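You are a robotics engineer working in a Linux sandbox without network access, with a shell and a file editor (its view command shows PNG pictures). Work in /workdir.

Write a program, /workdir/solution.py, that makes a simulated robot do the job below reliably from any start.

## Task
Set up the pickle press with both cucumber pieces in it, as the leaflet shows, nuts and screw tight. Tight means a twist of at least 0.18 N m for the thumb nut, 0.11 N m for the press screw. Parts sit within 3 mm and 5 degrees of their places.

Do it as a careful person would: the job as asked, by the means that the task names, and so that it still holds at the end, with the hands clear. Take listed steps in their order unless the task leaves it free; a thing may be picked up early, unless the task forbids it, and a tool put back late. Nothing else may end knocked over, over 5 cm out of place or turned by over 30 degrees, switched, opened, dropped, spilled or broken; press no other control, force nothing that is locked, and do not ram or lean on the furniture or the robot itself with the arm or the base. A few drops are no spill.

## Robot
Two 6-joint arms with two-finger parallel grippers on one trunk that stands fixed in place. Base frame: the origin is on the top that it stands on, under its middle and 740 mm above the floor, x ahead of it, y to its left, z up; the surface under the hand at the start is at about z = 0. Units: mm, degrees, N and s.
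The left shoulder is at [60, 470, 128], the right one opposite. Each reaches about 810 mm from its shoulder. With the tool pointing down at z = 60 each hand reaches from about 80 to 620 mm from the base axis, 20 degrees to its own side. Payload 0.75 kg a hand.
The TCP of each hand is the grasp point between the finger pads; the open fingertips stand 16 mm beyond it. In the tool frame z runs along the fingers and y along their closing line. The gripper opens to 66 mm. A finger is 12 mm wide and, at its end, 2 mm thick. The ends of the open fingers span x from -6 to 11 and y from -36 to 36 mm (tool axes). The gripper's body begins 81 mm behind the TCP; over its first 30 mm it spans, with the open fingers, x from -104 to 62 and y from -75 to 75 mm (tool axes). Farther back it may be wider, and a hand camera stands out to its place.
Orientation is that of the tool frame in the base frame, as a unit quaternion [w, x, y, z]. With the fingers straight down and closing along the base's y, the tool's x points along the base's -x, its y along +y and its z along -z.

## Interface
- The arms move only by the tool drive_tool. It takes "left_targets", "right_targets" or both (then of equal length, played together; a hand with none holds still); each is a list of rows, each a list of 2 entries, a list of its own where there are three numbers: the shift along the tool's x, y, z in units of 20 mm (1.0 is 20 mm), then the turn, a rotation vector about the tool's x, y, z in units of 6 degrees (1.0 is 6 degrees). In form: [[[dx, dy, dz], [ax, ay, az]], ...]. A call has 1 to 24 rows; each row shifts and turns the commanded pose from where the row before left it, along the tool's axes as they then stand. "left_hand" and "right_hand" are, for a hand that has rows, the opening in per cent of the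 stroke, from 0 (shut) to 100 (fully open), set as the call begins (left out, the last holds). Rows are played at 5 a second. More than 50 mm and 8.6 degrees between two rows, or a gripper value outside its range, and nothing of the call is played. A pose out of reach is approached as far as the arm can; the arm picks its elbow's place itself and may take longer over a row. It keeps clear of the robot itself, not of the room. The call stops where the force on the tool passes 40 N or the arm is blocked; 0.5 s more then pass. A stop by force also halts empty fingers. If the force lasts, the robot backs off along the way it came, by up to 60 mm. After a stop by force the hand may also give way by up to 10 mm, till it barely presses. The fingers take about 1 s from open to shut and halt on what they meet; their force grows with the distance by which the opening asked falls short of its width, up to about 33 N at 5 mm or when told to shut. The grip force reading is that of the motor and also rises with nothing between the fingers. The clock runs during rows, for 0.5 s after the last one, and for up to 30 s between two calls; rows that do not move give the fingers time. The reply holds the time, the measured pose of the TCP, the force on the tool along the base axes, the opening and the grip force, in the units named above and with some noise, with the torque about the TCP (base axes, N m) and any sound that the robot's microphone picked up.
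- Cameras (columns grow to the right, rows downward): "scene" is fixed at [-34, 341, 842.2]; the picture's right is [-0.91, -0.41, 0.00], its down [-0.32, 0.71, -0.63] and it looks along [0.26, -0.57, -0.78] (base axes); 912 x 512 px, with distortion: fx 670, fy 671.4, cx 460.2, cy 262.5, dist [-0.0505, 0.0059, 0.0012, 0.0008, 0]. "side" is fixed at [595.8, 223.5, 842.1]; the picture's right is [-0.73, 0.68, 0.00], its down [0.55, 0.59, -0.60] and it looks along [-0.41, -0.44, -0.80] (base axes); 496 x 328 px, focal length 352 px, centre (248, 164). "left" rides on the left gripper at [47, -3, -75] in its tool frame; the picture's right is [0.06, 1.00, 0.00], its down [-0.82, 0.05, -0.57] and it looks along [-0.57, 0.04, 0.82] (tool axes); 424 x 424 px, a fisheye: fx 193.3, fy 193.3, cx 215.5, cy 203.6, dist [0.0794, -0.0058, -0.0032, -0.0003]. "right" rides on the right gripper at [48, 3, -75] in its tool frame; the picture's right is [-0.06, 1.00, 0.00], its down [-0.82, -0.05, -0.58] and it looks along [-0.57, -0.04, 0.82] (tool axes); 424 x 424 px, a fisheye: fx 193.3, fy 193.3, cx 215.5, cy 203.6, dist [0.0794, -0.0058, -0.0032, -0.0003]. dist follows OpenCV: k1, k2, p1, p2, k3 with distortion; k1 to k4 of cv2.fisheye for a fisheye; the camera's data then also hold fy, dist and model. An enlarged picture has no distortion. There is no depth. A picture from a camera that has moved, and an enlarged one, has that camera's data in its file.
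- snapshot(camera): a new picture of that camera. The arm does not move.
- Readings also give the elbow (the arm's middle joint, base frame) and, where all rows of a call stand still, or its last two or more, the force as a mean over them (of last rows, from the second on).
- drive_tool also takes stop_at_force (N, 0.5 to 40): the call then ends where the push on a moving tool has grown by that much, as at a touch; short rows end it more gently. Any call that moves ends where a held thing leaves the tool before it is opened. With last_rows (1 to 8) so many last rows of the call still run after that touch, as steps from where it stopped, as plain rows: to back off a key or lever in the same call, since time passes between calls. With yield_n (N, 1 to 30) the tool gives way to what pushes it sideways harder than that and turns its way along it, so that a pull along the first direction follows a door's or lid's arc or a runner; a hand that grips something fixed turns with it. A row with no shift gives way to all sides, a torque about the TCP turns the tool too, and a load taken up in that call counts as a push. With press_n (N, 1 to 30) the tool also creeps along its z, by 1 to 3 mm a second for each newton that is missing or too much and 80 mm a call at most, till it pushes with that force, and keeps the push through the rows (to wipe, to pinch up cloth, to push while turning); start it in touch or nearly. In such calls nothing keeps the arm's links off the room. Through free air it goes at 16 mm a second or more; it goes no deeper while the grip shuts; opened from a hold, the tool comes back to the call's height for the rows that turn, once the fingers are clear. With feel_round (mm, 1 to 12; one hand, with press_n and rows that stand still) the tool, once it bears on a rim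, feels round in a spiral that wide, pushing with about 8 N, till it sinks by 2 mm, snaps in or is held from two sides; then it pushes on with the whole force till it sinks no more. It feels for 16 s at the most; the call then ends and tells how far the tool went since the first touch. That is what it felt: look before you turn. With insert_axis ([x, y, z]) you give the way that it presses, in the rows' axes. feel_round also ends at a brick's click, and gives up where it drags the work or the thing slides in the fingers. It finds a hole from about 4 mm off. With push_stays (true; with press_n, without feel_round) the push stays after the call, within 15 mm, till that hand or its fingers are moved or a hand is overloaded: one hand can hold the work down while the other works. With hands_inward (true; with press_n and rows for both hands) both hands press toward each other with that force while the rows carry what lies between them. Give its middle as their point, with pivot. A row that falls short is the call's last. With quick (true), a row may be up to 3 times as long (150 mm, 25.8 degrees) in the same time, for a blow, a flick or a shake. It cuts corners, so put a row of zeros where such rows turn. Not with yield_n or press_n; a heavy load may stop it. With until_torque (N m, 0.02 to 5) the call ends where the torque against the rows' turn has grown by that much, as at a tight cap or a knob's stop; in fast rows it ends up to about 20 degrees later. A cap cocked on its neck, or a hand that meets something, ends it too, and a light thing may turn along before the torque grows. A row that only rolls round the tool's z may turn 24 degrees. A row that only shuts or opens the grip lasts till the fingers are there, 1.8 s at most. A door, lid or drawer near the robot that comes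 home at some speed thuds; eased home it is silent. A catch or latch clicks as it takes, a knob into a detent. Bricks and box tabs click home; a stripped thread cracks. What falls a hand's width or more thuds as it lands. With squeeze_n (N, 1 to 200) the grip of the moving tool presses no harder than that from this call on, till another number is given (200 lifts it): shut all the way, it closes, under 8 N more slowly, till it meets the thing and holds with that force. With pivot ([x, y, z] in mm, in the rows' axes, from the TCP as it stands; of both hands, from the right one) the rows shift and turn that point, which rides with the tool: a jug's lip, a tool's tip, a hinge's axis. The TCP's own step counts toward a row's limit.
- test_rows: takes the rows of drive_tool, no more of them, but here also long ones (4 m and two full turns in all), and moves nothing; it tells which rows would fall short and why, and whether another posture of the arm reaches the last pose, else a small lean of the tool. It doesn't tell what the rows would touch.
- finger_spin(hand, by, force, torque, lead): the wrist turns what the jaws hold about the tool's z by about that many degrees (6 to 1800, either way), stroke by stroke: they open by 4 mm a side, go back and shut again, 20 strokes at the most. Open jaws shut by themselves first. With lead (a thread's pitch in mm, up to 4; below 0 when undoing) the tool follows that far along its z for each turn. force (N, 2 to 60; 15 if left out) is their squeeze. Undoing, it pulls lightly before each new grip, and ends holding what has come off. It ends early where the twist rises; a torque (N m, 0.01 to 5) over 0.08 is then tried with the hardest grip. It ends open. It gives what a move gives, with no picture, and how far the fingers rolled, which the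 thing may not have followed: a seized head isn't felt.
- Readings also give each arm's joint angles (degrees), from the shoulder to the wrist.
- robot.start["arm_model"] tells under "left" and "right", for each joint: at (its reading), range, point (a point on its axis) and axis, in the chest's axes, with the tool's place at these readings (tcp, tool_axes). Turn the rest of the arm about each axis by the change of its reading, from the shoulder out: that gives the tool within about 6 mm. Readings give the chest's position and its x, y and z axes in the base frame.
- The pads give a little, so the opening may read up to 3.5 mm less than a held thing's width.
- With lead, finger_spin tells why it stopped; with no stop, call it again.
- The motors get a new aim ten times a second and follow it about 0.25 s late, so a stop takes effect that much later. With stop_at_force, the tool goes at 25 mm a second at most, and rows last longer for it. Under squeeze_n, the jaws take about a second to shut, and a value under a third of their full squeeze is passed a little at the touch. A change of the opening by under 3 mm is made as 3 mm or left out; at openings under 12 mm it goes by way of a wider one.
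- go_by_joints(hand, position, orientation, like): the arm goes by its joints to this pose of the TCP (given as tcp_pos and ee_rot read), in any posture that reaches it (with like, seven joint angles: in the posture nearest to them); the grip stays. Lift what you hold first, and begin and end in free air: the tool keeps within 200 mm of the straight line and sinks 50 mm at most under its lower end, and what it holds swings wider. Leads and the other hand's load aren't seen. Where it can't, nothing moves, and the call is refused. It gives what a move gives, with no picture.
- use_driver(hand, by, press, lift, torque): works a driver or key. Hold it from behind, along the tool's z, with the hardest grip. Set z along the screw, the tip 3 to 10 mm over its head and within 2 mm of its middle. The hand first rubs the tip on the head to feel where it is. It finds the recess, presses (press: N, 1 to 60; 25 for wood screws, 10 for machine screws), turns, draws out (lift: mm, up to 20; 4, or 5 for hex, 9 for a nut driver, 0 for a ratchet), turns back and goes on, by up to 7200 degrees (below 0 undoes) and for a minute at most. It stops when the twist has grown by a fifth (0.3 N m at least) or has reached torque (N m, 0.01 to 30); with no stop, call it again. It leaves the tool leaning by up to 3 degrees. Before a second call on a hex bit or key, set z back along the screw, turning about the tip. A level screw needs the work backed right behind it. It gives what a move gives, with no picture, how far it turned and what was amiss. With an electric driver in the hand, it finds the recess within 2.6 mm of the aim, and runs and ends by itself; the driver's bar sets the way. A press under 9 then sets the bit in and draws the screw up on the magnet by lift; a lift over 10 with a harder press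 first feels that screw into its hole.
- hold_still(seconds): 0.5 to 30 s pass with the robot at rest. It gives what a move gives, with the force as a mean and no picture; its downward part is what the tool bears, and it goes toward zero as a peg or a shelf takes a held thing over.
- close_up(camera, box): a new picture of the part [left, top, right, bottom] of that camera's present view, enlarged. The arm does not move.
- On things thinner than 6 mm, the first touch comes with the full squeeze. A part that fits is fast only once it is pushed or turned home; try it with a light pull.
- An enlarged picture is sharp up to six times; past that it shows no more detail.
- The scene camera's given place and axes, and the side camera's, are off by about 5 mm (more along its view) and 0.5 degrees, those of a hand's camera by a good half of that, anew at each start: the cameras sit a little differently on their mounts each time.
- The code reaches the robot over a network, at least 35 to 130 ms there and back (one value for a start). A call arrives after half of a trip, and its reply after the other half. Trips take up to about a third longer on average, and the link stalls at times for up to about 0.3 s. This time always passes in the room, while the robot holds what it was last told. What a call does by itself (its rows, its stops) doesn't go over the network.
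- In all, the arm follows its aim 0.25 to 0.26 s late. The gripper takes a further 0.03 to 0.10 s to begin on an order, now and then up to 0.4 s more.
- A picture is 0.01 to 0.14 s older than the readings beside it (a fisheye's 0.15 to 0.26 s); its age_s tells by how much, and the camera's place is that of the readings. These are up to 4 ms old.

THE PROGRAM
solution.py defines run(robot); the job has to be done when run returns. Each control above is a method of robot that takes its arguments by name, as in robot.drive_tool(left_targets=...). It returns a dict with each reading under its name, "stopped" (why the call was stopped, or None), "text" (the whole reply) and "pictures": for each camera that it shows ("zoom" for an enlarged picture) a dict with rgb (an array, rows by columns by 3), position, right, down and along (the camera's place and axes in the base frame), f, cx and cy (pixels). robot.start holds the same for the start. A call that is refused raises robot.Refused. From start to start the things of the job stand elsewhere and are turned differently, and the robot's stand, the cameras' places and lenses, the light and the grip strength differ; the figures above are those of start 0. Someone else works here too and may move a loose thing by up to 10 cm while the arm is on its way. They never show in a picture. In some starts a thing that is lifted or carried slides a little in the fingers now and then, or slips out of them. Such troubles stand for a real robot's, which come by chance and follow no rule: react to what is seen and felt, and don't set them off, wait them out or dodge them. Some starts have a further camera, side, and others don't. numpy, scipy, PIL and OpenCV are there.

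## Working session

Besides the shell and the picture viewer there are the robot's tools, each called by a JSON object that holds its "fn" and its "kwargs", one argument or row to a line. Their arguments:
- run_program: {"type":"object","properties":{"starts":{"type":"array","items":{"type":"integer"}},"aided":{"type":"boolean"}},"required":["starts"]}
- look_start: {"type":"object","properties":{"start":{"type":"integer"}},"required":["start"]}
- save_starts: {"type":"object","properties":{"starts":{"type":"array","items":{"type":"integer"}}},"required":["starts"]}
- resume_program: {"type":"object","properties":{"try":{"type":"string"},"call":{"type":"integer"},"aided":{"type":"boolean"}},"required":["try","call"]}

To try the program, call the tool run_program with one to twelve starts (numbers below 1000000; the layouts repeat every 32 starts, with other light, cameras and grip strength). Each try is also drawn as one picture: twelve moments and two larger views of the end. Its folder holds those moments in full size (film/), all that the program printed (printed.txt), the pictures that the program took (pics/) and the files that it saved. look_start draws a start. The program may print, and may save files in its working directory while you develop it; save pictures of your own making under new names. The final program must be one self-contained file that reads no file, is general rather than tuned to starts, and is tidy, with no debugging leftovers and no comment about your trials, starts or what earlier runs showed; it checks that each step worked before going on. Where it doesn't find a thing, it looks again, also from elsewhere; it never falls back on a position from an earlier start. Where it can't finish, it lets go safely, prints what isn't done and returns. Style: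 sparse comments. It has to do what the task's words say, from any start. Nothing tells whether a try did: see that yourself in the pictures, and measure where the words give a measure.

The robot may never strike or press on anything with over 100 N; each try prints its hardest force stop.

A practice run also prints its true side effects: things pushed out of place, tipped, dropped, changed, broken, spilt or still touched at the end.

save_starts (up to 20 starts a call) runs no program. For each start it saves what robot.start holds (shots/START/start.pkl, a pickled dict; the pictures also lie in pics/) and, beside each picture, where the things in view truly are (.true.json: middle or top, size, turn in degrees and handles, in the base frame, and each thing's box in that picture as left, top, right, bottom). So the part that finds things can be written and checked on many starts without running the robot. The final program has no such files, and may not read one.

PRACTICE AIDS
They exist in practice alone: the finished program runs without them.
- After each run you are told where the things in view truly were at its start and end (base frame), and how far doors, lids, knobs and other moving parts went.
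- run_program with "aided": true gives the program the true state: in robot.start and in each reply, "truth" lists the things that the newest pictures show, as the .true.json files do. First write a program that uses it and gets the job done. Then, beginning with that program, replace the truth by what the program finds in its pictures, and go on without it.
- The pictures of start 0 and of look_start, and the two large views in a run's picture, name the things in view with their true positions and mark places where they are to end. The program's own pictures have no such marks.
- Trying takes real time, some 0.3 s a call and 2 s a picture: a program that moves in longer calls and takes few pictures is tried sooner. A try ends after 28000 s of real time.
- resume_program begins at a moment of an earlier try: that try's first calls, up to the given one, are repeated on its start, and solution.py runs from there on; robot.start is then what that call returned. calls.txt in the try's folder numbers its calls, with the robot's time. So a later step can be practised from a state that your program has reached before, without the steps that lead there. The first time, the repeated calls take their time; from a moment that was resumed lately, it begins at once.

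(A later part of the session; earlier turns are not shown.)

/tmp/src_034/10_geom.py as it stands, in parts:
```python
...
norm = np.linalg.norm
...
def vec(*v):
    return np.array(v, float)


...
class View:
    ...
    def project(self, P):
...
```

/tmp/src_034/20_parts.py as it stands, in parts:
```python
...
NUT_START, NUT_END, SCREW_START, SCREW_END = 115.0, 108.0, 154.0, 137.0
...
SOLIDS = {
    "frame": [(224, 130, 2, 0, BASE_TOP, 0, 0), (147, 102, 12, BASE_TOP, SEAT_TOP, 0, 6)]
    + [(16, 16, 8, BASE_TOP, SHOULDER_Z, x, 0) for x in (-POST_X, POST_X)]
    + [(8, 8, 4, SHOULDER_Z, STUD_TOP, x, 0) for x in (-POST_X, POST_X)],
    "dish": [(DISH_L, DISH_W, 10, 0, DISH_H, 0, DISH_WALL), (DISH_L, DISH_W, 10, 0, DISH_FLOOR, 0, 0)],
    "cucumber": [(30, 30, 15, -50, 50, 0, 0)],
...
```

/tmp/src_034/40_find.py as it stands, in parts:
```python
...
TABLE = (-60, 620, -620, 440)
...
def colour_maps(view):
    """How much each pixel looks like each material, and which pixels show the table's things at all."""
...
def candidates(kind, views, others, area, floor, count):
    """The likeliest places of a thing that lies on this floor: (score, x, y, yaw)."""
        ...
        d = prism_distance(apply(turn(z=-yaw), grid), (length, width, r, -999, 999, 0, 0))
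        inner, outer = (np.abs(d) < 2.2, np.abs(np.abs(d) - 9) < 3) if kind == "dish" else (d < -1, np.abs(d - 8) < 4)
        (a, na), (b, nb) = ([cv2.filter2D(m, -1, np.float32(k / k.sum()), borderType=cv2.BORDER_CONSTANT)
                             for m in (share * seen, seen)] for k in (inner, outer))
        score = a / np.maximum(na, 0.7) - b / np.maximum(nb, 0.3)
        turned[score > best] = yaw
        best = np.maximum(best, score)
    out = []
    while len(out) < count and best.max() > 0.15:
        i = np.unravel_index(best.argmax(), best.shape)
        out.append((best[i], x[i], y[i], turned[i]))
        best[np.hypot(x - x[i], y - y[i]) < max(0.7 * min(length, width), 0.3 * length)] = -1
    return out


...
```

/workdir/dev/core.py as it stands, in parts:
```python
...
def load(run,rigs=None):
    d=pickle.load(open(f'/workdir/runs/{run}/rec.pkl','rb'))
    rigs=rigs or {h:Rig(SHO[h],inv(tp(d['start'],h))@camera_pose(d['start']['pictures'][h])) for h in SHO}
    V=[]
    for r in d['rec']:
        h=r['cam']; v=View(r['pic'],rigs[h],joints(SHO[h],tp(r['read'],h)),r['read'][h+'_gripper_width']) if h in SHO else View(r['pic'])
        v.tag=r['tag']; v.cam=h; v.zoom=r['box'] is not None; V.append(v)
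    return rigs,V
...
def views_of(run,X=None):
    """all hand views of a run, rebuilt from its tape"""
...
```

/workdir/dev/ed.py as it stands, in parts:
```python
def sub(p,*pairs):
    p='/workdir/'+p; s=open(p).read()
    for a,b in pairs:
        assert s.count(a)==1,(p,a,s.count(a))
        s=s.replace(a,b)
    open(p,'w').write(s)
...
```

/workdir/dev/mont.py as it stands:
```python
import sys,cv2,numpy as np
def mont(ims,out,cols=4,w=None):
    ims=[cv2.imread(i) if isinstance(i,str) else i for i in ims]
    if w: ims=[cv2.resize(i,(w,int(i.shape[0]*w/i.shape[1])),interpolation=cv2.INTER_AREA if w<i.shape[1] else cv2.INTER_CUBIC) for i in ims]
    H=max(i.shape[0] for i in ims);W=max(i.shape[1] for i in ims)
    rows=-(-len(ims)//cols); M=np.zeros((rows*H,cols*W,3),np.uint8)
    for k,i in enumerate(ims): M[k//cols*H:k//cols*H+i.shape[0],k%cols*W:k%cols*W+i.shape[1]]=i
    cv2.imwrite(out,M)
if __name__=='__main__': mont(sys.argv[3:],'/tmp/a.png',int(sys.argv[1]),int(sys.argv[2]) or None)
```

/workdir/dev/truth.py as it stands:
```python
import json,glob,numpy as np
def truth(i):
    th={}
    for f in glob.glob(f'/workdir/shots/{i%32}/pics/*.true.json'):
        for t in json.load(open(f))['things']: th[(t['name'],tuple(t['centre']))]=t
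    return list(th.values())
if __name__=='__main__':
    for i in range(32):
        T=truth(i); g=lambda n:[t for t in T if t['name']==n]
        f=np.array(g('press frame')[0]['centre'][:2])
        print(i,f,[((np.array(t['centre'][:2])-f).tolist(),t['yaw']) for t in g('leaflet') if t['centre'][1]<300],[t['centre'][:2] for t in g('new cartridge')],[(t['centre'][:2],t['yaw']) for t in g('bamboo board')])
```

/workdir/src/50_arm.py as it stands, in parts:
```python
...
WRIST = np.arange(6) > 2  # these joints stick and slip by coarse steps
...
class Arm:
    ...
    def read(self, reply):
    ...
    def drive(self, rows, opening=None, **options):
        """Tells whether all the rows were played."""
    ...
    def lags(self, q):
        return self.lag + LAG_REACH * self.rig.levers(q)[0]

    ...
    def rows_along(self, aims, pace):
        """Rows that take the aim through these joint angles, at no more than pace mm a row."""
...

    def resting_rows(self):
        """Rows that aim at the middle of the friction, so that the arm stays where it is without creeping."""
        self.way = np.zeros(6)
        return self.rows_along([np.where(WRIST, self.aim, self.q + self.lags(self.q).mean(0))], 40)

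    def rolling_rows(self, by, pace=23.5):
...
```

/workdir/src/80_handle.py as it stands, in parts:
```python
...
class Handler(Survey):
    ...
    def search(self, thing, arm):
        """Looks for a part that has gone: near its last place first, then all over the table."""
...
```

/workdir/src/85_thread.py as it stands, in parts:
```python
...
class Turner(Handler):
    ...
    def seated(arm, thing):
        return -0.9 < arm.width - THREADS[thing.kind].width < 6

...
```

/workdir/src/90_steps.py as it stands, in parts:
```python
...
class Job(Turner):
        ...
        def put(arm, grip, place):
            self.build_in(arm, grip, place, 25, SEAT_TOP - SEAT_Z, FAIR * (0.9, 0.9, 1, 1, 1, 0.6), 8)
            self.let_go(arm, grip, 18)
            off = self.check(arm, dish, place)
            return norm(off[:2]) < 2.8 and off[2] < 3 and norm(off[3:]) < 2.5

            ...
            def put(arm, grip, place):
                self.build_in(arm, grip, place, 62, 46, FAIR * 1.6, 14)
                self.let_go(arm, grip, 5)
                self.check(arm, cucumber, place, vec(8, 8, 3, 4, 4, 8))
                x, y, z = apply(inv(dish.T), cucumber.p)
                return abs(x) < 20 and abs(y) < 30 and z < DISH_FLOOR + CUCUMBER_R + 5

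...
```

```bash
cd /workdir && cat src/85_thread.py src/90_steps.py; cat dev/hooks.py dev/trial.py dev/build.py; cat dev/x.py
```

```text
# ---------------------------------------------------------------- turning threads

SWEEP, ROLL_STIFFNESS, TIGHT = 162.0, 0.19, 0.32
PAD = vec(1.5, 0, 11)  # off the tool's axis, toward the pads' middle, or they squeeze a round part out
ON_THREAD = vec(3, 3, 1.5, 0.3, 0.3, 0.1)

# The pads' height when the part is home and its growth with the part's, the fingers' opening,
# the part's width over its flats, its pitch, and its height when home.
Thread = namedtuple("Thread", "level rise opening width pitch home")
THREADS = {"nut": Thread(NUT_END + 10.5, 0.6, 44, 25.9, 1.25, NUT_END), "screw": Thread(SCREW_END, 0.9, 58, 39.4, 4.0, SCREW_END)}


class Turner(Handler):
    """Runs a nut or screw down its thread, stroke by stroke."""

    def height(self, thing):
        """How far the part has still to go down."""
        return thing.p[2] - self.room.frame.p[2] - THREADS[thing.kind].home

    def axle(self, arm, thing, roll):
        """The hand's pose on the part, as upright as the arm can reach."""
        thread = THREADS[thing.kind]
        middle = vec(*thing.p[:2], self.room.frame.p[2] + thread.level + thread.rise * self.height(thing))
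        for lean in range(0, 16, 2):
            T = flat(*middle, heading(middle - arm.shoulder)) @ turn(y=-lean) @ DOWN @ shift(z=-PAD[2])
            if arm.reaches(shift(z=4) @ T, 2):
                break
        return T @ turn(z=roll - arm.rig.solve(T)[5]) @ shift(-PAD[0])

    @staticmethod
    def seated(arm, thing):
        return -0.9 < arm.width - THREADS[thing.kind].width < 6

    def sight(self, arm, thing):
        """Finds the part on its thread; where it has moved, the frame has gone with it."""
        view, before = arm.look(), flat(*thing.p, 0)
        scanned = scan(view, Thing(thing.kind, before), (), 18, 1.5)
        seen = self.refit([view], thing, [(before, ON_THREAD, 4), (scanned, ON_THREAD, 3)])
        self.move_frame(shift(*(thing.p - before[:3, 3])[:2]))
        return seen

    def regrip(self, arm, thing, roll, squeeze):
        """Opens, rolls the hand back, looks where the part is and takes it again."""
        opening, loose = THREADS[thing.kind].opening, vec(4, 4, 3.5, 4, 4, 9)
        if not arm.aim_known or (np.abs(arm.miss(self.axle(arm, thing, arm.q[5]), PAD)[0]) > loose).any():
            arm.fingers(opening)
            arm.regain_aim()
            arm.settle(self.axle(arm, thing, arm.q[5]), loose, 3, PAD)
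        arm.drive(arm.resting_rows() + [STILL] + arm.rolling_rows(roll - arm.aim[5]) + [STILL], opening)
        if not self.sight(arm, thing):
            return False
        arm.settle(self.axle(arm, thing, arm.q[5]), vec(1.5, 1.5, 2.5, 2, 2, 9), 4, PAD)
        arm.drive(arm.resting_rows() + [STILL], 0, squeeze_n=squeeze)
        return self.seated(arm, thing)

    def stroke(self, arm, thing):
        """One sweep of the wrist, slower near the end of the thread; tells whether it met resistance."""
        begin, pitch = arm.q[5], THREADS[thing.kind].pitch
        free = arm.drive(arm.rolling_rows(SWEEP - arm.aim[5], 14 if self.height(thing) < pitch + 1 else 23.5), until_torque=0.12)
        thing.T = shift(z=pitch * (begin - arm.q[5]) / 360) @ thing.T
        return not free and self.seated(arm, thing)

    def tighten(self, arm, thing):
        """Turns on by small steps until the wrist feels the twist; tells whether it did."""
        felt, slack = 0.0, arm.aim[5] - arm.q[5]
        while arm.aim[5] < 60 and arm.drive(arm.rolling_rows((1.5 * TIGHT - felt) / ROLL_STIFFNESS)) and self.seated(arm, thing):
            felt = max(0, arm.twist + ROLL_STIFFNESS * (arm.aim[5] - arm.q[5] - slack)) / 2
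            if felt > TIGHT:
                return True
        return False

    def straddle(self, arm, thing):
        """Brings the open fingers down beside a part that sits on its thread."""
        self.use(arm)
        arm.travel(arm.within_reach(self.axle(arm, thing, -SWEEP) @ shift(z=-HOVER)), OPEN, still=4)
        return self.sight(arm, thing) and arm.go(self.axle(arm, thing, -SWEEP), pace=15)

    def screw_down(self, arm, thing):
        """Turns the part until it is tight; tells whether it came to that."""
        for count in range(12 * self.straddle(arm, thing)):
            if not any(self.regrip(arm, thing, -SWEEP, 12) for _ in range(2)):
                break
            if self.stroke(arm, thing) or count > 8:
                if any(self.regrip(arm, thing, 0, 200) for _ in range(2)) and self.tighten(arm, thing):
                    return True
        return False

    def fasten(self, arm, grip, thing, place):
        """Lets go of a part at the start of its thread and runs it home; tells whether it stayed on the thread."""
        tight = False
        for _ in range(6):
            self.let_go(arm, grip, 18)
            place = shift(z=thing.p[2] - (self.room.frame.T @ place)[2, 3]) @ place
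            if norm(self.check(arm, thing, place, ON_THREAD)[:2]) > 6 or self.height(thing) < -6:
                return False
            if tight and self.height(thing) < 4:
                return True
            arm = min(self.arms, key=lambda a: norm(a.shoulder - thing.p))
            tight = self.screw_down(arm, thing)
        raise Failed(f"the {thing.kind} does not get tight")


# ---------------------------------------------------------------- the leaflet's steps

class Job(Turner):
    def one(self, kind):
        return self.room.all(kind)[0]

    def seat_dish(self):
        dish = self.one("dish")

        def put(arm, grip, place):
            self.build_in(arm, grip, place, 25, SEAT_TOP - SEAT_Z, FAIR * (0.9, 0.9, 1, 1, 1, 0.6), 8)
            self.let_go(arm, grip, 18)
            off = self.check(arm, dish, place)
            return norm(off[:2]) < 2.8 and off[2] < 3 and norm(off[3:]) < 2.5

        self.bring(dish, lambda: halves(self.room.frame.T @ shift(z=SEAT_Z)), put)

    def load_cucumbers(self):
        dish = self.one("dish")
        for cucumber in self.room.all("cucumber"):
            def goals():
                first = [apply(inv(dish.T), t.p)[1] for t in self.placed if t.kind == "cucumber"]
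                sides = [-np.copysign(1, first[0])] if first else [-1, 1]
                return [dish.T @ shift(0, 17 * s, DISH_FLOOR + CUCUMBER_R + 4) @ turn(x=s * roll) @ turn(z=flip) @ turn(y=90)
                        for s in sides for roll in (10, 24, 38) for flip in (0, 180)]

            def put(arm, grip, place):
                self.build_in(arm, grip, place, 62, 46, FAIR * 1.6, 14)
                self.let_go(arm, grip, 5)
                self.check(arm, cucumber, place, vec(8, 8, 3, 4, 4, 8))
                x, y, z = apply(inv(dish.T), cucumber.p)
                return abs(x) < 20 and abs(y) < 30 and z < DISH_FLOOR + CUCUMBER_R + 5

            self.bring(cucumber, goals, put)

    def lay_lid(self):
        dish, lid = self.one("dish"), self.one("lid")

        def put(arm, grip, place):
            self.build_in(arm, grip, place, 35, 17, FAIR, 6)
            self.let_go(arm, grip)
            off = self.check(arm, lid, place)
            return norm(off[:2]) < 3 and off[2] < 4 and norm(off[3:]) < 5

        self.bring(lid, lambda: halves(dish.T @ shift(z=DISH_FLOOR + 2 * CUCUMBER_R)), put)

    def fit_yoke(self):
        yoke = self.one("yoke")

        def put(arm, grip, place):
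            self.build_in(arm, grip, place, 55, STUD_TOP - SHOULDER_Z, FINE * (1.2, 1.2, 1, 0.7, 0.7, 0.17), 12)
            self.let_go(arm, grip)
            off = self.check(arm, yoke, place)
            return norm(off[:2]) < 3 and off[2] < 3 and norm(off[3:]) < 3

        self.bring(yoke, lambda: halves(self.room.frame.T @ shift(z=SHOULDER_Z)), put)

    def tighten_nuts(self):
        frame = self.room.frame
        for nut in self.room.all("nut"):
            def goals():
                first = [apply(inv(frame.T), t.p)[0] for t in self.placed if t.kind == "nut"]
                sides = [-np.copysign(1, first[0])] if first else [-1, 1]
                return [frame.T @ flat(POST_X * s, 0, NUT_START, yaw) for s in sides for yaw in range(0, 360, 45)]

            def put(arm, grip, place):
                self.build_in(arm, grip, place, 30, STUD_TOP - NUT_START, FINE * 1.2, 4.5, 20)
                return self.fasten(arm, grip, nut, place)

            self.bring(nut, goals, put)

    def tighten_screw(self):
        screw, yoke = self.one("screw"), self.one("yoke")
        self.guide = yoke

        def put(arm, grip, place):
            self.build_in(arm, grip, place, 20, 4.5, FINE * (1.2, 1.2, 1, 2, 2, 2), 2.5)
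            return self.fasten(arm, grip, screw, place)

        self.bring(screw, lambda: [yoke.T @ flat(0, 0, SCREW_START - SHOULDER_Z, yaw) for yaw in range(0, 360, 15)], put)

    def abandon(self):
        """Puts down what a hand still holds and takes the hands away."""
        for arm in self.arms:
            try:
                if arm.held:
                    self.put_down(arm, arm.grip)
                arm.held = None
                arm.fingers(OPEN)
                arm.go(arm.within_reach(arm.T @ shift(z=-30)), learn=False)
                self.park(arm)
            except (Failed, Retry, self.robot.Refused) as error:
                print(f"The {arm.name} hand could not be taken away: {error}.")


def run(robot):
    job = Job(robot)
    steps = [("find the parts", job.survey), ("seat the dish", job.seat_dish), ("lay in the cucumbers", job.load_cucumbers),
             ("lay on the lid", job.lay_lid), ("fit the yoke", job.fit_yoke), ("tighten the nuts", job.tighten_nuts),
             ("tighten the press screw", job.tighten_screw)]
    for done, (_, step) in enumerate(steps):
        try:
            step()
        except (Failed, robot.Refused) as error:
            print(f"Stopped: {error}. Not done: {', '.join(name for name, _ in steps[done:])}.")
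            job.abandon()
            return
    for arm in job.arms:
        job.park(arm)
    print("The pickle press is set up.")
# development only: logging, recording, checkpoints
import pickle, sys, time, traceback, copyreg, types
np.set_printoptions(precision=2,suppress=True,linewidth=200)
_log=open('log.txt','w'); _T=[0.0]; _TR=[]
def log(*a): print(f'[{_T[0]:6.1f}]',*a,file=_log,flush=True)
class Tape:
    def __init__(s,robot): s.r=robot; s.start=robot.start; s.Refused=robot.Refused; s.n=0; s.f=open('tape.pkl','wb'); s.put('start',{},robot.start)
    def put(s,name,k,r):
        r=dict(r); r['pictures']={c:dict(p,rgb=cv2.imencode('.png',np.asarray(p['rgb']))[1]) for c,p in (r.get('pictures') or {}).items()}
        pickle.dump((name,k,r),s.f); s.f.flush()
    def __getattr__(s,name):
        if name.startswith('__'): raise AttributeError(name)
        def call(**k):
            try: r=getattr(s.r,name)(**k)
            except s.Refused as e: log('REFUSED',name,e); s.put(name,k,dict(refused=str(e))); raise
            s.n+=1; _T[0]=r.get('time',_T[0]) or _T[0]; s.put(name,k,r)
            if r.get('truth'): _TR[:]=r['truth'] if isinstance(r['truth'],list) else r['truth']['things']
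            if r.get('stopped'): log('STOPPED',name,r['stopped'])
            odd=[l for l in r['text'].splitlines() if not l.startswith(('left_','right_','chest','time','hardest press','stops so far','stopped in','left joints allow','right joints allow'))]
            if odd and name not in('snapshot','close_up'): log('  >',name,s.n,'|',' / '.join(odd))
            return r
        return call
_fr=open('friction.txt','w')
_play=Arm.play
def play(s,legs,*a,**k):
    q0=s.q; r=_play(s,legs,*a,**k)
    print(s.name,int(k.get('learn',True) and r and s.aim_known),int(bool(s.held)),*np.r_[q0,legs[-1][-1],s.aim,s.q,s.way,s.force].round(3),file=_fr,flush=True)
    return r
Arm.play=play
_settle=Arm.settle
def settle(s,T,tol,*a,**k):
    tip=k.get('tip',vec(0,0,16)); e=s.miss(T,tip)[0]; n=s.robot.n; r=_settle(s,T,tol,*a,**k)
    if s.robot.n>n: log('  settle',e[:3],'->',s.miss(T,tip)[0],s.robot.n-n,r)
    return r
Arm.settle=settle
def wrap(cls,name,say):
    f=getattr(cls,name) if cls else globals()[name]
    def g(*a,**k):
        try: r=f(*a,**k)
        except Exception as e: log('!!',name,type(e).__name__,e,traceback.extract_tb(e.__traceback__)[-1].lineno); raise
        m=say(r,*a,**k)
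        if m is not None: log(m)
        return r
    if cls: setattr(cls,name,staticmethod(g) if isinstance(cls.__dict__.get(name),staticmethod) else g)
    else: globals()[name]=g
def _p(t): return f"{t.kind} {t.p} h{heading(t.T[:3,2 if t.kind in('cucumber','screw') else 0]):.1f} t{tilt(t.T):.1f} s{t.support:.2f}/{t.seen}"+_tr(t)
def _tr(t):
    c=[x for x in _TR if t.kind in x['name'] and (t.kind!='screw' or 'stand' not in x['name'])]
    if not c: return ''
    x=min(c,key=lambda x:norm(x['centre']-t.p)); return f" TRUE {x['centre']} {x.get('yaw')} {x.get('tilt','')}"
wrap(None,'plan',lambda m,arms,room,t,*a:f'PLAN {t.kind} {t.p} {m.arm.name} final={m.final} cost {m.cost:.1f} lean {180-tilt(t.T@m.grip.G):.0f} G {m.grip.G[:3,3]} goal {m.goal[:3,3]}')
wrap(Handler,'refit',lambda r,s,v,t,*a,**k:f'  refit #{s.robot.n} {r} {_p(t)}')
wrap(Handler,'spot',lambda r,s,t,*a:f'  spot #{s.robot.n} {r} {_p(t)}')
wrap(Handler,'pick',lambda r,s,arm,t,g:f'  picked #{s.robot.n} w {arm.width} off {between(inv(g.G),inv(arm.grasp))}')
wrap(Handler,'inspect',lambda r,s,arm,g:f'  inspect #{s.robot.n} w {arm.width} off {between(inv(g.G),inv(arm.grasp))} {_p(arm.held)}')
wrap(Handler,'lower',lambda r,s,arm,goal,*a,**k:f'  lower #{s.robot.n} {between(goal,arm.held.T)} F {arm.force}')
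wrap(Handler,'check',lambda r,s,*a,**k:f'  check #{s.robot.n} {r}')
def checkpoint(job,name):
    pickle.dump({a.name:a.rig.x for a in job.arms},open('rigs.pkl','wb'))
    parts=job.room.parts; job.arms[0].drive([STILL])
    st=dict(parts=[dict(vars(t)) for t in parts],placed=[parts.index(t) for t in job.placed],n=job.robot.n,
        arms=[{k:(dict(vars(v)) if k=='rig' else parts.index(v) if k=='held' and v else v) for k,v in vars(a).items() if k not in('robot','room','grip')} for a in job.arms])
    pickle.dump(st,open(f'ck_{name}.pkl','wb')); log('== checkpoint',name,'call',job.robot.n)
def restore(robot,path):
    st=pickle.load(open(path,'rb')); _T[0]=robot.start['time']; new=lambda c,d:(lambda o:(vars(o).update(d),o)[1])(c.__new__(c))
    job=Job.__new__(Job); job.robot=robot; job.room=room=Room(); job.views=[]; job.guide=None; room.parts=[new(Thing,dict(d,solids=SOLIDS[d['kind']])) for d in st['parts']]; room.frame=room.all('frame')[0]
    job.placed=[room.parts[i] for i in st['placed']]; job.arms=[]; robot.n=st['n']
    for d in st['arms']:
        a=new(Arm,dict(d,failures=[])); a.rig=new(Rig,d['rig']); a.robot=robot; a.room=room; job.arms.append(a)
        if a.held is not None: a.held=room.parts[a.held]
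    pickle.dump({a.name:a.rig.x for a in job.arms},open('rigs.pkl','wb')); open('base.txt','w').write(f'{DEV[1]} {robot.n}')
    return job
wrap(Arm,'sink',lambda r,s,T,tip=vec(0,0,16),*a:f'  sink {r} {s.miss(T,tip)[0][:3]} F {s.force}')
wrap(Handler,'witness',lambda r,s,arm,v:f'  witness #{s.robot.n} off {between(inv(arm.grip.G),inv(arm.grasp))} {_p(arm.held)}')
wrap(Turner,'tighten',lambda r,s,arm,t:f'  TIGHTEN #{arm.robot.n} {r} q5 {arm.q[5]:.0f} M {arm.twist} lag {arm.aim[5]-arm.q[5]:.2f} w {arm.width}')
wrap(Turner,'stroke',lambda r,s,arm,t:f'  stroke {r} {arm.T[:3,3]} q5 {arm.q[5]:.0f} M {arm.twist} w {arm.width} F {arm.force}')
wrap(Handler,'find_frame',lambda r,s,arm:f'  FIND_FRAME #{s.robot.n} {_p(s.room.frame)}')
exec(compile(open('/workdir/dev/trial.py').read(),'trial','exec'))
STEPS=['survey','seat_dish','load_cucumbers','lay_lid','fit_yoke','tighten_nuts','tighten_screw']
def run(robot):
    """DEV = [last step] or [last step, run to resume, checkpoint]; last step 'x' runs dev/x.py"""
    t0=time.time(); robot=Tape(robot); steps=STEPS[:STEPS.index(DEV[0])+1] if DEV and DEV[0]!='x' else STEPS
    if len(DEV)>1: job=restore(robot,f'/workdir/runs/{DEV[1]}/ck_{DEV[2]}.pkl'); steps=steps[steps.index(DEV[2])+1:]
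    else: job=Job(robot)
    try:
        if DEV and DEV[0]=='x': exec(compile(open('/workdir/dev/x.py').read(),'x','exec'),dict(globals(),job=job,robot=robot)); steps=[]
        for name in steps:
            getattr(job,name)()
            if name=='survey':
                for a in job.arms: log(a.name,a.rig.x)
                for t in job.room.parts: log(_p(t),round(float(t.score),2))
            checkpoint(job,name)
        for a in job.arms: job.park(a)
    except Exception: log(traceback.format_exc())
    log('wall',round(time.time()-t0))
import glob,sys
s=''.join(open(f).read() for f in sorted(glob.glob('/workdir/src/*.py')))
if len(sys.argv)<2 or sys.argv[1]!='final':
    s+='\n\nDEV = %r\nexec(compile(open("/workdir/dev/hooks.py").read(), "hooks", "exec"))\n'%(sys.argv[1:],)
compile(s,'solution.py','exec'); open('/workdir/solution.py','w').write(s); print(len(s.splitlines()),'lines')
room=job.room; screw=job.one('screw'); yoke=job.one('yoke'); arm=job.arms[0]
def tru(): log('     TRUE',[(x['centre'],x['yaw'],x['tilt'],x['foot_top_z']) for x in _TR if x['name'] in('yoke bar','press screw')])
def shot(): v=arm.look(); arm.magnify(v,apply(screw.T,screw.skin())); tru(); log('  est',screw.p,apply(screw.T,(0,0,-50)),arm.force,robot.n)
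tip=vec(392.9,-115.1,116.3); R=(turn(z=-174)@turn(y=9)@turn(z=174))[:3,:3]@screw.T[:3,:3]
screw.T=pose(tip+50*R[:,2],R); arm.grasp=inv(screw.T)@arm.T
goal=flat(394,-114.8,158,heading(screw.T[:3,0])); tp=apply(inv(arm.grasp),(0,0,-50))
arm.go(shift(z=8)@goal@arm.grasp,pace=15); arm.settle(shift(z=5)@goal@arm.grasp,FINE*1.5,tip=tp); shot()
for d in (5,10,15,20):
    ok=arm.sink(shift(z=-d)@goal@arm.grasp,tp,2); shot()
    if not ok: break
arm.play([arm.dip(shift(z=0)@arm.T,tp)],learn=False); shot()
checkpoint(job,'stand_screw')
arm.held=None; arm.fingers(52); shot(); arm.fingers(66); shot()
arm.go(arm.T@shift(z=-45),pace=20,learn=False); shot()
arm.lift(40)
T=flat(*goal[:2,3],screw.p[2]+60,heading(goal[:3,3]-arm.shoulder))@DOWN
arm.travel(T,still=4); shot()
arm.go(T@shift(-40,0,0),still=4); shot()
checkpoint(job,'drive_screw')
```

```bash
cd /workdir && cat dev/core.py dev/ed.py dev/brief.sh dev/strokes.py dev/moves.py; ls dev runs | head -120
```

```text
import glob,pickle,sys,time
sys.path.insert(0,'/workdir/dev')
for _f in sorted(glob.glob('/workdir/src/*.py')): exec(compile(open(_f).read(),_f,'exec'))
from mont import mont
from truth import truth
np.set_printoptions(precision=2,suppress=True,linewidth=170)
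SHO={'left':vec(60,470,128),'right':vec(60,-470,128)}
def tp(r,h): q=r[h+'_ee_rot']; return pose(r[h+'_tcp_pos'],Rotation.from_quat([*q[1:],q[0]]).as_matrix())
def load(run,rigs=None):
    d=pickle.load(open(f'/workdir/runs/{run}/rec.pkl','rb'))
    rigs=rigs or {h:Rig(SHO[h],inv(tp(d['start'],h))@camera_pose(d['start']['pictures'][h])) for h in SHO}
    V=[]
    for r in d['rec']:
        h=r['cam']; v=View(r['pic'],rigs[h],joints(SHO[h],tp(r['read'],h)),r['read'][h+'_gripper_width']) if h in SHO else View(r['pic'])
        v.tag=r['tag']; v.cam=h; v.zoom=r['box'] is not None; V.append(v)
    return rigs,V
NAMES={'enamel dish':'dish','cucumber piece':'cucumber','drop lid':'lid','yoke bar':'yoke','thumb nut':'nut','press screw':'screw','bamboo board':'board','screw stand':'stand','press frame':'frame'}
def true_things(i):
    out=[]
    for t in truth(i):
        k=NAMES.get(t['name']); c=t['centre']
        if k=='cucumber': out.append(Thing(k,flat(*c,t['yaw'])@turn(y=90)))
        elif k=='screw': out.append(Thing(k,flat(*c,t['yaw'])@turn(y=-90)@shift(z=20)))
        elif k: out.append(Thing(k,flat(c[0],c[1],0,t['yaw'])))
    return out
def draw(v,things,up=1.0,mask=False):
    im=cv2.resize(np.clip(v.rgb,0,255).astype(np.uint8)[...,::-1],None,fx=up,fy=up,interpolation=cv2.INTER_CUBIC)
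    for t in things:
        for g in t.edges(v.origin):
            if len(g[0]):
                for u in v.project(apply(t.T,g[0])):
                    if abs(u).max()<3000: cv2.circle(im,(int(((u[0]+.5)*up-.5)*8),int(((u[1]+.5)*up-.5)*8)),7,(255,0,255),-1,cv2.LINE_AA,3)
    if mask:
        m=cv2.resize(v.mask,im.shape[1::-1],interpolation=cv2.INTER_NEAREST); cv2.drawContours(im,cv2.findContours(m,cv2.RETR_LIST,cv2.CHAIN_APPROX_NONE)[0],-1,(0,255,255),1)
    return im
def report(matches):
    import collections; D=collections.defaultdict(list)
    for m in matches:
        r=-misses(m)/m['scale']
        for k in set(m['group']): s=(m['group']==k); D[(m['thing'].kind,k)].append((r[s&m['found']],s.sum()))
    for k in sorted(D):
        r=np.concatenate([x[0] for x in D[k]]); n=sum(x[1] for x in D[k])
        if len(r): print(k[0],int(k[1]),f'{len(r)}/{n} out {np.median(r):.2f} mad {np.median(abs(r-np.median(r))):.2f}')
def tape(run):
    out=[]
    with open(f'/workdir/runs/{run}/tape.pkl','rb') as f:
        while True:
            try: out.append(pickle.load(f))
            except EOFError: return out
def views_of(run,X=None):
    """all hand views of a run, rebuilt from its tape"""
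    Tp=tape(run); dec=lambda p:dict(p,rgb=cv2.imdecode(p['rgb'],1))
    import os; root,n0=run,0
    while os.path.exists(f'/workdir/runs/{root}/base.txt'):
        root,n=open(f'/workdir/runs/{root}/base.txt').read().split(); n0=n0 or int(n)
    s0=pickle.load(open(f'/workdir/runs/{root}/tape.pkl','rb'))[2]
    class R: start=dict(s0,pictures={c:dec(p) for c,p in s0['pictures'].items()})
    arms={h:Arm(R,h,Room()) for h in SHO}; V=[]
    if X is None:
        try: X=pickle.load(open(f'/workdir/runs/{run}/rigs.pkl','rb'))
        except FileNotFoundError: X={}
    for h in X: arms[h].rig.x=np.array(X[h])
    for h in arms: arms[h].read(Tp[0][2])
    for n,(name,k,r) in enumerate([x for x in Tp[1:] if 'refused' not in x[2]],1+n0):
        if 'right_tcp_pos' in r:
            for h in arms:
                if h+'_targets' in k or k.get('hand')==h: arms[h].read(r)
        if name in('snapshot','close_up') and 'pictures' in r:
            h=k['camera']; p=dec(list(r['pictures'].values())[0]); a=arms.get(h)
            v=View(p,a.rig,a.q,a.width,a.gain if name=='close_up' else None) if a else View(p)
            if a: a.gain=v.gain
            v.n,v.cam,v.zoom=n,h,name=='close_up'; V.append(v)
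    return arms,V
class Replay:
    """hands back a run's replies in order"""
    class Refused(Exception): pass
    def __init__(s,run):
        s.T=tape(run); s.n=0; s.start=s.dec(s.T[0][2])
    def dec(s,r): return dict(r,pictures={c:dict(p,rgb=cv2.imdecode(p['rgb'],1)) for c,p in r['pictures'].items()})
    def __getattr__(s,name):
        def call(**k):
            s.n+=1
            while name!='drive_tool' and s.T[s.n][0]=='drive_tool': s.n+=1
            if name=='drive_tool' and s.T[s.n][0]!=name: s.n-=1; return s.last
            assert s.T[s.n][0]==name,(s.n,name,s.T[s.n][0]); r=s.dec(s.T[s.n][2])
            if name=='drive_tool': s.last=r
            return r
        return call
def pt(t): return f"{t.kind} {t.p} h{heading(t.T[:3,2 if t.kind in('cucumber','screw') else 0]):.1f} t{tilt(t.T):.1f} s{t.support:.2f}/{t.seen}"
def sub(p,*pairs):
    p='/workdir/'+p; s=open(p).read()
    for a,b in pairs:
        assert s.count(a)==1,(p,a,s.count(a))
        s=s.replace(a,b)
    open(p,'w').write(s)
def cut(p,a,b,new):
    """replace from the start of a up to the start of b (b None: to the end)"""
    p='/workdir/'+p; s=open(p).read(); assert s.count(a)==1,(p,a,s.count(a)); i=s.index(a); j=s.index(b,i) if b else len(s)
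    open(p,'w').write(s[:i]+new+s[j:])
#!/bin/bash
# brief.sh RUN [from time] [to time] [pattern]
awk -v a=${2:-0} -v b=${3:-99999} '{t=substr($0,2,6)+0; if (substr($0,1,1)!="[" || (t>=a && t<=b)) print}' /workdir/runs/$1/log.txt | grep -E "${4:-PLAN|==|STOPPED|!!| > |check #|lower #|REFUSED|spot|Error|File|wall}" | grep -v "| stops so far[^/]*$" | sed 's/  */ /g; s/\[ /[/g' | cut -c1-200
# nut position in the tool at each closing before a stroke, and how the stroke ended
import sys,re; sys.path.insert(0,'/workdir/dev')
from core import *
import os
for run in sys.argv[1:]:
    Tp=[x for x in tape(run) if 'refused' not in x[2]]
    root,n0=run,0
    while os.path.exists(f'/workdir/runs/{root}/base.txt'):
        root,n=open(f'/workdir/runs/{root}/base.txt').read().split(); n0=n0 or int(n)
    s0=pickle.load(open(f'/workdir/runs/{root}/tape.pkl','rb'))[2]
    class R: start=s0
    arms={h:Arm(R,h,Room()) for h in SHO}; X=pickle.load(open(f'/workdir/runs/{run}/rigs.pkl','rb'))
    for h in X: arms[h].rig.x=np.array(X[h])
    seen={int(m[1]):np.array(m[2].split(),float) for m in re.finditer(r'refit #(\d+) True nut \[([^\]]*)\]',open(f'/workdir/runs/{run}/log.txt').read())}
    print(run,X['right'][8:].round(1),X['left'][8:].round(1)); p=None
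    for n,(name,k,r) in enumerate(Tp,n0):
        if n in seen: p=seen[n]
        if 'until_torque' in k and p is not None:
            h='left' if 'left_targets' in k else 'right'; a=arms[h]
            a.read(Tp[n-n0-1][2]); T0,q0,w0=a.T,a.q,a.width; a.read(r)
            if w0>33: continue
            top=apply(inv(T0),p+(0,0,16))
            print(' ',n,h[0],'top in tool',top.round(1),'lean %.0f'%(180-tilt(T0)),'w',w0,a.width,'dq',(a.q-q0).round(1),'dT',(a.T[:3,3]-T0[:3,3]).round(0),'LOST' if 'held thing' in (r['stopped'] or '') else 'torque' if r['stopped'] else '')
# when did things truly move while not held?  moves.py RUN...
import sys,pickle,numpy as np
def tape(run):
    out=[]
    with open(f'/workdir/runs/{run}/tape.pkl','rb') as f:
        while True:
            try: out.append(pickle.load(f))
            except EOFError: return out
for run in sys.argv[1:]:
    last=None; out=[]
    for n,(name,k,r) in enumerate([x for x in tape(run) if 'refused' not in x[2]]):
        tr=r.get('truth'); tr=tr if isinstance(tr,list) else (tr or {}).get('things',[])
        for x in tr:
            if x['name']=='press frame':
                c=np.r_[x['centre'][:2],x['yaw']]
                if last is None or np.abs(c-last).max()>4: out.append(f"#{n} t{r.get('time')} {c.astype(int)}"); last=c
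    print(run,' '.join(out))
dev:
__pycache__
ba0.py
brief.sh
build.py
calls.py
core.py
ed.py
hooks.py
lib0.py
mont.py
moves.py
nutviews.pkl
plantest.py
show.py
strokes.py
sub.py
trial.py
truth.py
vis0.py
x.py

runs:
004_start0
005_start0
006_start0
007_start0
008_start33
008_start35
008_start41
008_start43
008_start46
008_start51
009_start0
010_start35
010_start43
011_start32
011_start35
012_start32
013_start32
013_start35
014_start32
014_start35
015_start32
016_start32
017_start32
018_start32
019_start32
020_start32
021_start32
022_start32
023_start34
023_start37
024_start32
025_start37
026_start37
027_start37
028_start37
029_start37
030_start37
031_start37
032_start64
032_start65
032_start66
032_start67
033_start37
034_start68
034_start69
034_start70
034_start71
034_start72
034_start73
034_start74
034_start75
035_start76
035_start77
035_start78
035_start79
035_start80
035_start81
035_start82
035_start83
035_start84
035_start85
035_start86
035_start87
```

```bash
cd /workdir && cp -r src /tmp/src_035 && PYTHONPATH=dev python3 - <<'E'
from ed import *
sub('src/50_arm.py',('''    def resting_rows(self):
        """Rows that aim at the middle of the friction, so that the arm stays where it is without creeping."""
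        self.way = np.zeros(6)
        return self.rows_along([np.where(WRIST, self.aim, self.q + self.lags(self.q).mean(0))], 40)
''','''    def resting_rows(self, press=0.0):
        """Rows that aim at the middle of the friction, so that the arm rests; the shoulder bears down by press."""
        self.way = np.zeros(6)
        return self.rows_along([np.where(WRIST, self.aim, self.q + self.lags(self.q).mean(0) + (0, press, 0, 0, 0, 0))], 40)
'''))
sub('src/85_thread.py',('''# the part's width over its flats, its pitch, and its height when home.
Thread = namedtuple("Thread", "level rise opening width pitch home")
THREADS = {"nut": Thread(NUT_END + 10.5, 0.6, 44, 25.9, 1.25, NUT_END), "screw": Thread(SCREW_END, 0.9, 58, 39.4, 4.0, SCREW_END)}
''','''# the part's width over its flats, its pitch, its height when home, and how the arm bears down to keep the frame put.
Thread = namedtuple("Thread", "level rise opening width pitch home press")
THREADS = {"nut": Thread(NUT_END + 10.5, 0.6, 44, 25.9, 1.25, NUT_END, 0.7),
           "screw": Thread(SCREW_END, 0.9, 58, 39.4, 4.0, SCREW_END, 1.8)}
'''),('''        return self.seated(arm, thing)

    def stroke''','''        return self.seated(arm, thing) and arm.drive(arm.resting_rows(THREADS[thing.kind].press))

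    def stroke'''))
E
cat > /tmp/d.py <<'E'
import sys; sys.path.insert(0,'/workdir/dev')
from core import *
arms,V=views_of('035_start76')
L=[v for v in V if v.cam=='left'][:5]
ims=[]
for v in L:
    uv=v.project(vec(480,190,48)); print(v.n,uv,v.gain)
    m=colour_maps(v)['bead']
    u0,v0=np.clip(uv.astype(int)-70,0,424-140)
    a=np.clip(v.rgb,0,255).astype(np.uint8)[v0:v0+140,u0:u0+140,::-1]; b=cv2.cvtColor(m[v0:v0+140,u0:u0+140],cv2.COLOR_GRAY2BGR)
    ims.append(np.vstack([cv2.resize(x,None,fx=2.2,fy=2.2,interpolation=cv2.INTER_CUBIC) for x in (a,b)]))
cv2.imwrite('/tmp/a.png',np.hstack(ims))
E
python3 /tmp/d.py
```

```text
28 [195.55 229.98] [0.96 0.97 1.07]
30 [154.11 201.57] [0.97 0.97 1.07]
32 [294.93 243.52] [0.97 0.97 1.07]
34 [329.28 225.83] [0.97 0.97 1.07]
36 [323.93 116.02] [0.97 0.97 1.07]
```

View /tmp/a.png

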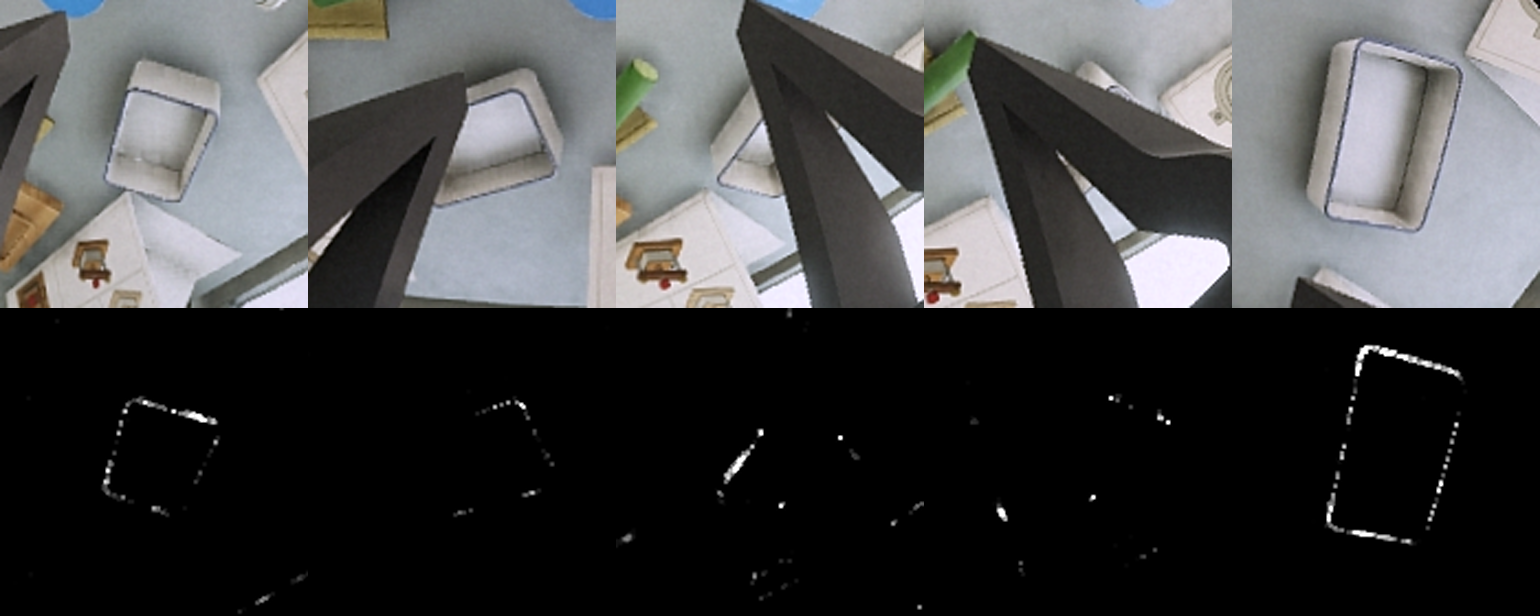

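```bash
cd /workdir && cat > /tmp/mk.py <<'E'
import sys,os,re; sys.path.insert(0,'/workdir/dev')
from core import *
out={}
for run in sorted(os.listdir('runs')):
    if run[:3] not in('032','034','035'): continue
    n=int(re.search(r'checkpoint survey call (\d+)',open(f'runs/{run}/log.txt').read())[1])
    arms,V=views_of(run,{d['name']:d['rig']['x'] for d in pickle.load(open(f'runs/{run}/ck_survey.pkl','rb'))['arms']})
    V=[v for v in V if v.n<=n]
    for v in V: v.rgb=np.clip(v.rgb,0,255).astype(np.uint8)
    pickle.dump([dict(vars(v),rig=dict(vars(v.rig))) for v in V],open(f'/tmp/sv_{run}.pkl','wb')); print(run,len(V),flush=True)
E
time python3 /tmp/mk.py; cat dev/truth.py
```

```text
032_start64 22
032_start65 22
032_start66 24
032_start67 22
034_start68 22
034_start69 22
034_start70 22
034_start71 22
034_start72 22
034_start73 22
034_start74 22
034_start75 22
035_start76 20
035_start77 20
035_start78 22
035_start79 23
035_start80 22
035_start81 21
035_start82 21
035_start83 20
035_start84 20
035_start85 20
035_start86 21
035_start87 21
import json,glob,numpy as np
def truth(i):
    th={}
    for f in glob.glob(f'/workdir/shots/{i%32}/pics/*.true.json'):
        for t in json.load(open(f))['things']: th[(t['name'],tuple(t['centre']))]=t
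    return list(th.values())
if __name__=='__main__':
    for i in range(32):
        T=truth(i); g=lambda n:[t for t in T if t['name']==n]
        f=np.array(g('press frame')[0]['centre'][:2])
        print(i,f,[((np.array(t['centre'][:2])-f).tolist(),t['yaw']) for t in g('leaflet') if t['centre'][1]<300],[t['centre'][:2] for t in g('new cartridge')],[(t['centre'][:2],t['yaw']) for t in g('bamboo board')])
real	0m33.140s
user	0m29.994s
sys	0m3.078s
```

```bash
cd /workdir && cat >> dev/core.py <<'E'
def survey_views(run):
    """the views of a run's survey (saved by /tmp/mk.py) and the parts that it found"""
    new=lambda c,d:(lambda o:(vars(o).update(d),o)[1])(c.__new__(c))
    V=[new(View,dict(d,rgb=np.float32(d['rgb']),rig=new(Rig,d['rig']))) for d in pickle.load(open(f'/tmp/sv_{run}.pkl','rb'))]
    P=[new(Thing,dict(d,solids=SOLIDS[d['kind']])) for d in pickle.load(open(f'/workdir/runs/{run}/ck_survey.pkl','rb'))['parts']]
    return V,P
E
cat > /tmp/d.py <<'E'
import sys,os; sys.path.insert(0,'/workdir/dev')
from core import *
import core
def over(v, level, soft): return np.clip((v - level) / soft + 0.5, 0, 1)
for f in sorted(glob.glob('/tmp/sv_*.pkl')):
    run=f[8:-4]; V,P=survey_views(run); others=[t for t in P if t.kind not in('dish','cartridge')]; d=[t for t in P if t.kind=='dish']
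    p=d[0].p[:2] if d else vec(480,190); out=[]
    for a,b,c in ((14,8,0),(14,6,-6),(12,5,-10)):
        for v in V:
            m=colour_maps(v); size=5; red,blue=v.rgb[...,0],v.rgb[...,2]
            dark, cool = (cv2.morphologyEx(x, cv2.MORPH_BLACKHAT, np.ones((size, size))) for x in (red, red - blue))
            m['bead']=np.uint8(255*cv2.dilate(over(dark,a,12)*over(cool,b,6)*over(blue-red,c,10),np.ones((2,2))))
        src=open('src/40_find.py').read().replace('best.max() > 0.15','best.max() > 0.02'); exec(src,vars(core))
        C=core.candidates('dish',V,others,TABLE,0,3)
        out.append(' '.join(f"{s:.2f}{'*' if norm(p-(x,y))<15 else ''}" for s,x,y,_ in C))
    print(run,p.round(),' | '.join(out),flush=True)
E
time python3 /tmp/d.py
```

```text
032_start64 [411.  56.] 0.39* 0.17 0.14 | 0.49* 0.21 0.18 | 0.54* 0.23 0.19
032_start65 [319. 173.] 0.37* 0.16 0.14 | 0.43* 0.17 0.15 | 0.47* 0.19 0.16
032_start66 [360. 137.] 0.39* 0.17 0.15 | 0.44* 0.19 0.16 | 0.48* 0.21 0.17
032_start67 [443. 217.] 0.57* 0.19 0.17 | 0.62* 0.20 0.19 | 0.65* 0.21 0.20
034_start68 [420. 182.] 0.53* 0.22 0.16 | 0.58* 0.23 0.18 | 0.61* 0.23 0.19
034_start69 [411. 156.] 0.51* 0.20 0.14 | 0.57* 0.22 0.17 | 0.61* 0.23 0.18
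034_start70 [424. 112.] 0.49* 0.16 0.14 | 0.56* 0.18 0.17 | 0.60* 0.19 0.19
034_start71 [374. 114.] 0.45* 0.16 0.15 | 0.49* 0.17 0.16 | 0.51* 0.19 0.17
034_start72 [367. 153.] 0.34* 0.13 0.12 | 0.41* 0.15 0.14 | 0.45* 0.17 0.16
034_start73 [373.  43.] 0.49* 0.21 0.16 | 0.56* 0.23 0.17 | 0.61* 0.24 0.19
034_start74 [417. 206.] 0.58* 0.18 0.18 | 0.63* 0.20 0.19 | 0.65* 0.21 0.20
034_start75 [427.  89.] 0.31* 0.13 0.11 | 0.39* 0.16 0.13 | 0.44* 0.17 0.15
035_start76 [480. 190.] 0.14* 0.06 0.05 | 0.25* 0.09 0.08 | 0.31* 0.10 0.10
035_start77 [369. 149.] 0.44* 0.16 0.14 | 0.47* 0.18 0.15 | 0.50* 0.19 0.16
035_start78 [383. 215.] 0.50* 0.16 0.16 | 0.58* 0.18 0.17 | 0.61* 0.18 0.18
035_start79 [384. 192.] 0.46* 0.15 0.15 | 0.52* 0.16 0.16 | 0.56* 0.17 0.17
035_start80 [373.  94.] 0.41* 0.17 0.14 | 0.49* 0.21 0.16 | 0.54* 0.22 0.18
035_start81 [373. 164.] 0.38* 0.12 0.11 | 0.46* 0.14 0.14 | 0.50* 0.16 0.15
035_start82 [419. 192.] 0.45* 0.21 0.13 | 0.52* 0.24 0.16 | 0.55* 0.25 0.17
035_start83 [420. 176.] 0.53* 0.17 0.17 | 0.57* 0.18 0.18 | 0.59* 0.19 0.18
035_start84 [435. 249.] 0.40* 0.17 0.16 | 0.47* 0.19 0.19 | 0.51* 0.20 0.20
035_start85 [351. 140.] 0.43* 0.19 0.14 | 0.49* 0.22 0.17 | 0.53* 0.24 0.18
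035_start86 [420. 161.] 0.55* 0.18 0.17 | 0.61* 0.19 0.19 | 0.64* 0.20 0.20
035_start87 [470. 181.] 0.22* 0.08 0.06 | 0.32* 0.10 0.09 | 0.39* 0.11 0.11
real	2m40.247s
user	2m36.651s
sys	0m1.749s
```

```bash
cd /workdir && ls -t /tmp/*.py | head -12; grep -l nutviews /tmp/*.py; python3 -c "
import pickle; d=pickle.load(open('dev/nutviews.pkl','rb')); print(type(d),len(d)); x=d[0]; print(type(x), [type(y) for y in x] if not isinstance(x,dict) else x.keys())"
```

```text
/tmp/d.py
/tmp/mk.py
/tmp/f.py
/tmp/g.py
/tmp/t1.py
/tmp/t3.py
/tmp/e.py
/tmp/t2.py
/tmp/t.py
/tmp/t5.py
/tmp/t6.py
/tmp/t4.py
/tmp/g.py
<class 'list'> 108
<class 'tuple'> [<class 'str'>, <class 'int'>, <class 'dict'>, <class 'numpy.ndarray'>, <class 'int'>]
```

```bash
cd /workdir && cat /tmp/g.py; echo ------; cat /tmp/f.py; for r in 79 81; do dev/brief.sh 035_start$r 0 9999 "PLAN nut|spot|STOPPED|inspect.*nut|== checkpoint fit" | head -14; done
```

```text
import sys,re; sys.path.insert(0,'/workdir/dev')
from core import *
data=pickle.load(open('/workdir/dev/nutviews.pkl','rb')); out=[]; ims=[]
for run,n,d,p,t in data:
    v=View.__new__(View); vars(v).update(d); v.rgb=np.float32(v.rgb)
    r,a=np.mgrid[6.3:10.5:0.3,0:2*np.pi:0.3/8.4]
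    pol=sample(v.rgb,v.project(p+np.dstack([r*np.cos(a),r*np.sin(a),0*r+16])))
    ratio=np.abs(np.diff(pol,axis=0)).mean()/np.abs(np.diff(pol,axis=1)).mean()
    out.append((t>90,p[2]>50,round(float(ratio),2)))
    if t>90 and len(ims)<4:
        x,y=np.mgrid[-18:18:0.1,-18:18:0.1]; im=np.uint8(sample(v.rgb,v.project(p+np.dstack([x,y,0*x+16]))))[...,::-1].copy()
        for rr in (5,10,15): cv2.circle(im,(180,180),rr*10,(255,0,255),1)
        ims.append(im); print(run,n,(v.origin-p).round())
for k in itertools.product((False,True),repeat=2): print(k,np.sort([o[2] for o in out if o[:2]==k]))
mont(ims,'/tmp/a.png',4,360)
------
import sys,re; sys.path.insert(0,'/workdir/dev')
from core import *
arms,V=views_of('035_start76')
d=Thing('dish',flat(480,190,0,110))
L=[v for v in V if v.cam=='left']
print(candidates('dish',V,(),TABLE,0,4))
for t in find('dish',V): print(t.p,t.support,t.seen,t.score)
mont([draw(v,[d]) for v in L[:8]],'/tmp/a.png',4,400)
[307.3] == checkpoint fit_yoke call 182
[307.3] PLAN nut [167.61 -63.69 -0.23] left final=True cost 0.1 lean 0 G [1. -1.73 21. ] goal [342.72 24.88 114.54]
[328.8] STOPPED drive_tool stopped in row 6 (left hand): the held thing left the tool; the commanded pose is now the measured one
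[334.2] spot #197 True nut [249.22 -50.73 -0. ] h-0.0 t0.0 s1.00/80 TRUE [252.0, -56.0, 8.0] -69.0 180
[334.2] PLAN nut [249.22 -50.73 -0. ] right final=True cost 1.4 lean 0 G [-2. 0. 21.] goal [346.06 -155.09 114.66]
[360.3] inspect #210 w 26.4 off [-0.15 -0.09 6.3 1.17 18.71 0.06] nut [358.79 -139.54 137.34] h-133.4 t18.6 s0.69/45 TRUE [358.0, -145.0, 152.0] 160.0 179
[374.8] spot #222 False nut [344.93 -155.72 115.48] h-133.8 t2.0 s0.69/45 TRUE [167.0, -330.0, 13.0] -146.0 90
[378.8] spot #224 False nut [344.93 -155.72 115.48] h-133.8 t2.0 s0.69/45 TRUE [167.0, -330.0, 13.0] -146.0 90
[385.1] spot #227 False nut [344.93 -155.72 115.48] h-133.8 t2.0 s0.69/45 TRUE [167.0, -330.0, 13.0] -146.0 90
[401.1] spot #237 False nut [344.93 -155.72 115.48] h-133.8 t2.0 s0.69/45 TRUE [167.0, -330.0, 13.0] -146.0 90
[418.8] spot #248 False nut [344.93 -155.72 115.48] h-133.8 t2.0 s0.69/45 TRUE [167.0, -330.0, 13.0] -146.0 90
[314.0] == checkpoint fit_yoke call 179
[314.0] PLAN nut [163.12 -99.67 -0.06] right final=True cost 0.1 lean 0 G [1. 1.73 21. ] goal [350.13 -33.36 114.63]
[326.9] STOPPED drive_tool stopped in row 5 (right hand): the held thing left the tool; the commanded pose is now the measured one
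[332.2] spot #191 True nut [238.05 -227.49 0. ] h0.0 t0.0 s0.99/79 TRUE [238.0, -228.0, 8.0] -72.0 180
[332.2] PLAN nut [238.05 -227.49 0. ] right final=True cost 0.1 lean 0 G [1. 1.73 21. ] goal [350.13 -33.36 114.63]
[348.1] spot #201 True nut [237.52 -231.11 -0. ] h-9.8 t0.0 s0.90/72 TRUE [236.0, -229.0, 8.0] -76.0 180
[348.1] PLAN nut [237.52 -231.11 -0. ] right final=True cost 0.3 lean 0 G [0.35 1.97 21. ] goal [347.47 -213.34 114.85]
[362.8] inspect #211 w 26.5 off [-0.13 0.37 1.67 2.47 19.5 -0.42] nut [365.08 -201.86 146.3 ] h-45.3 t19.0 s0.65/43 TRUE [365.0, -197.0, 157.0] -119.0 179
```

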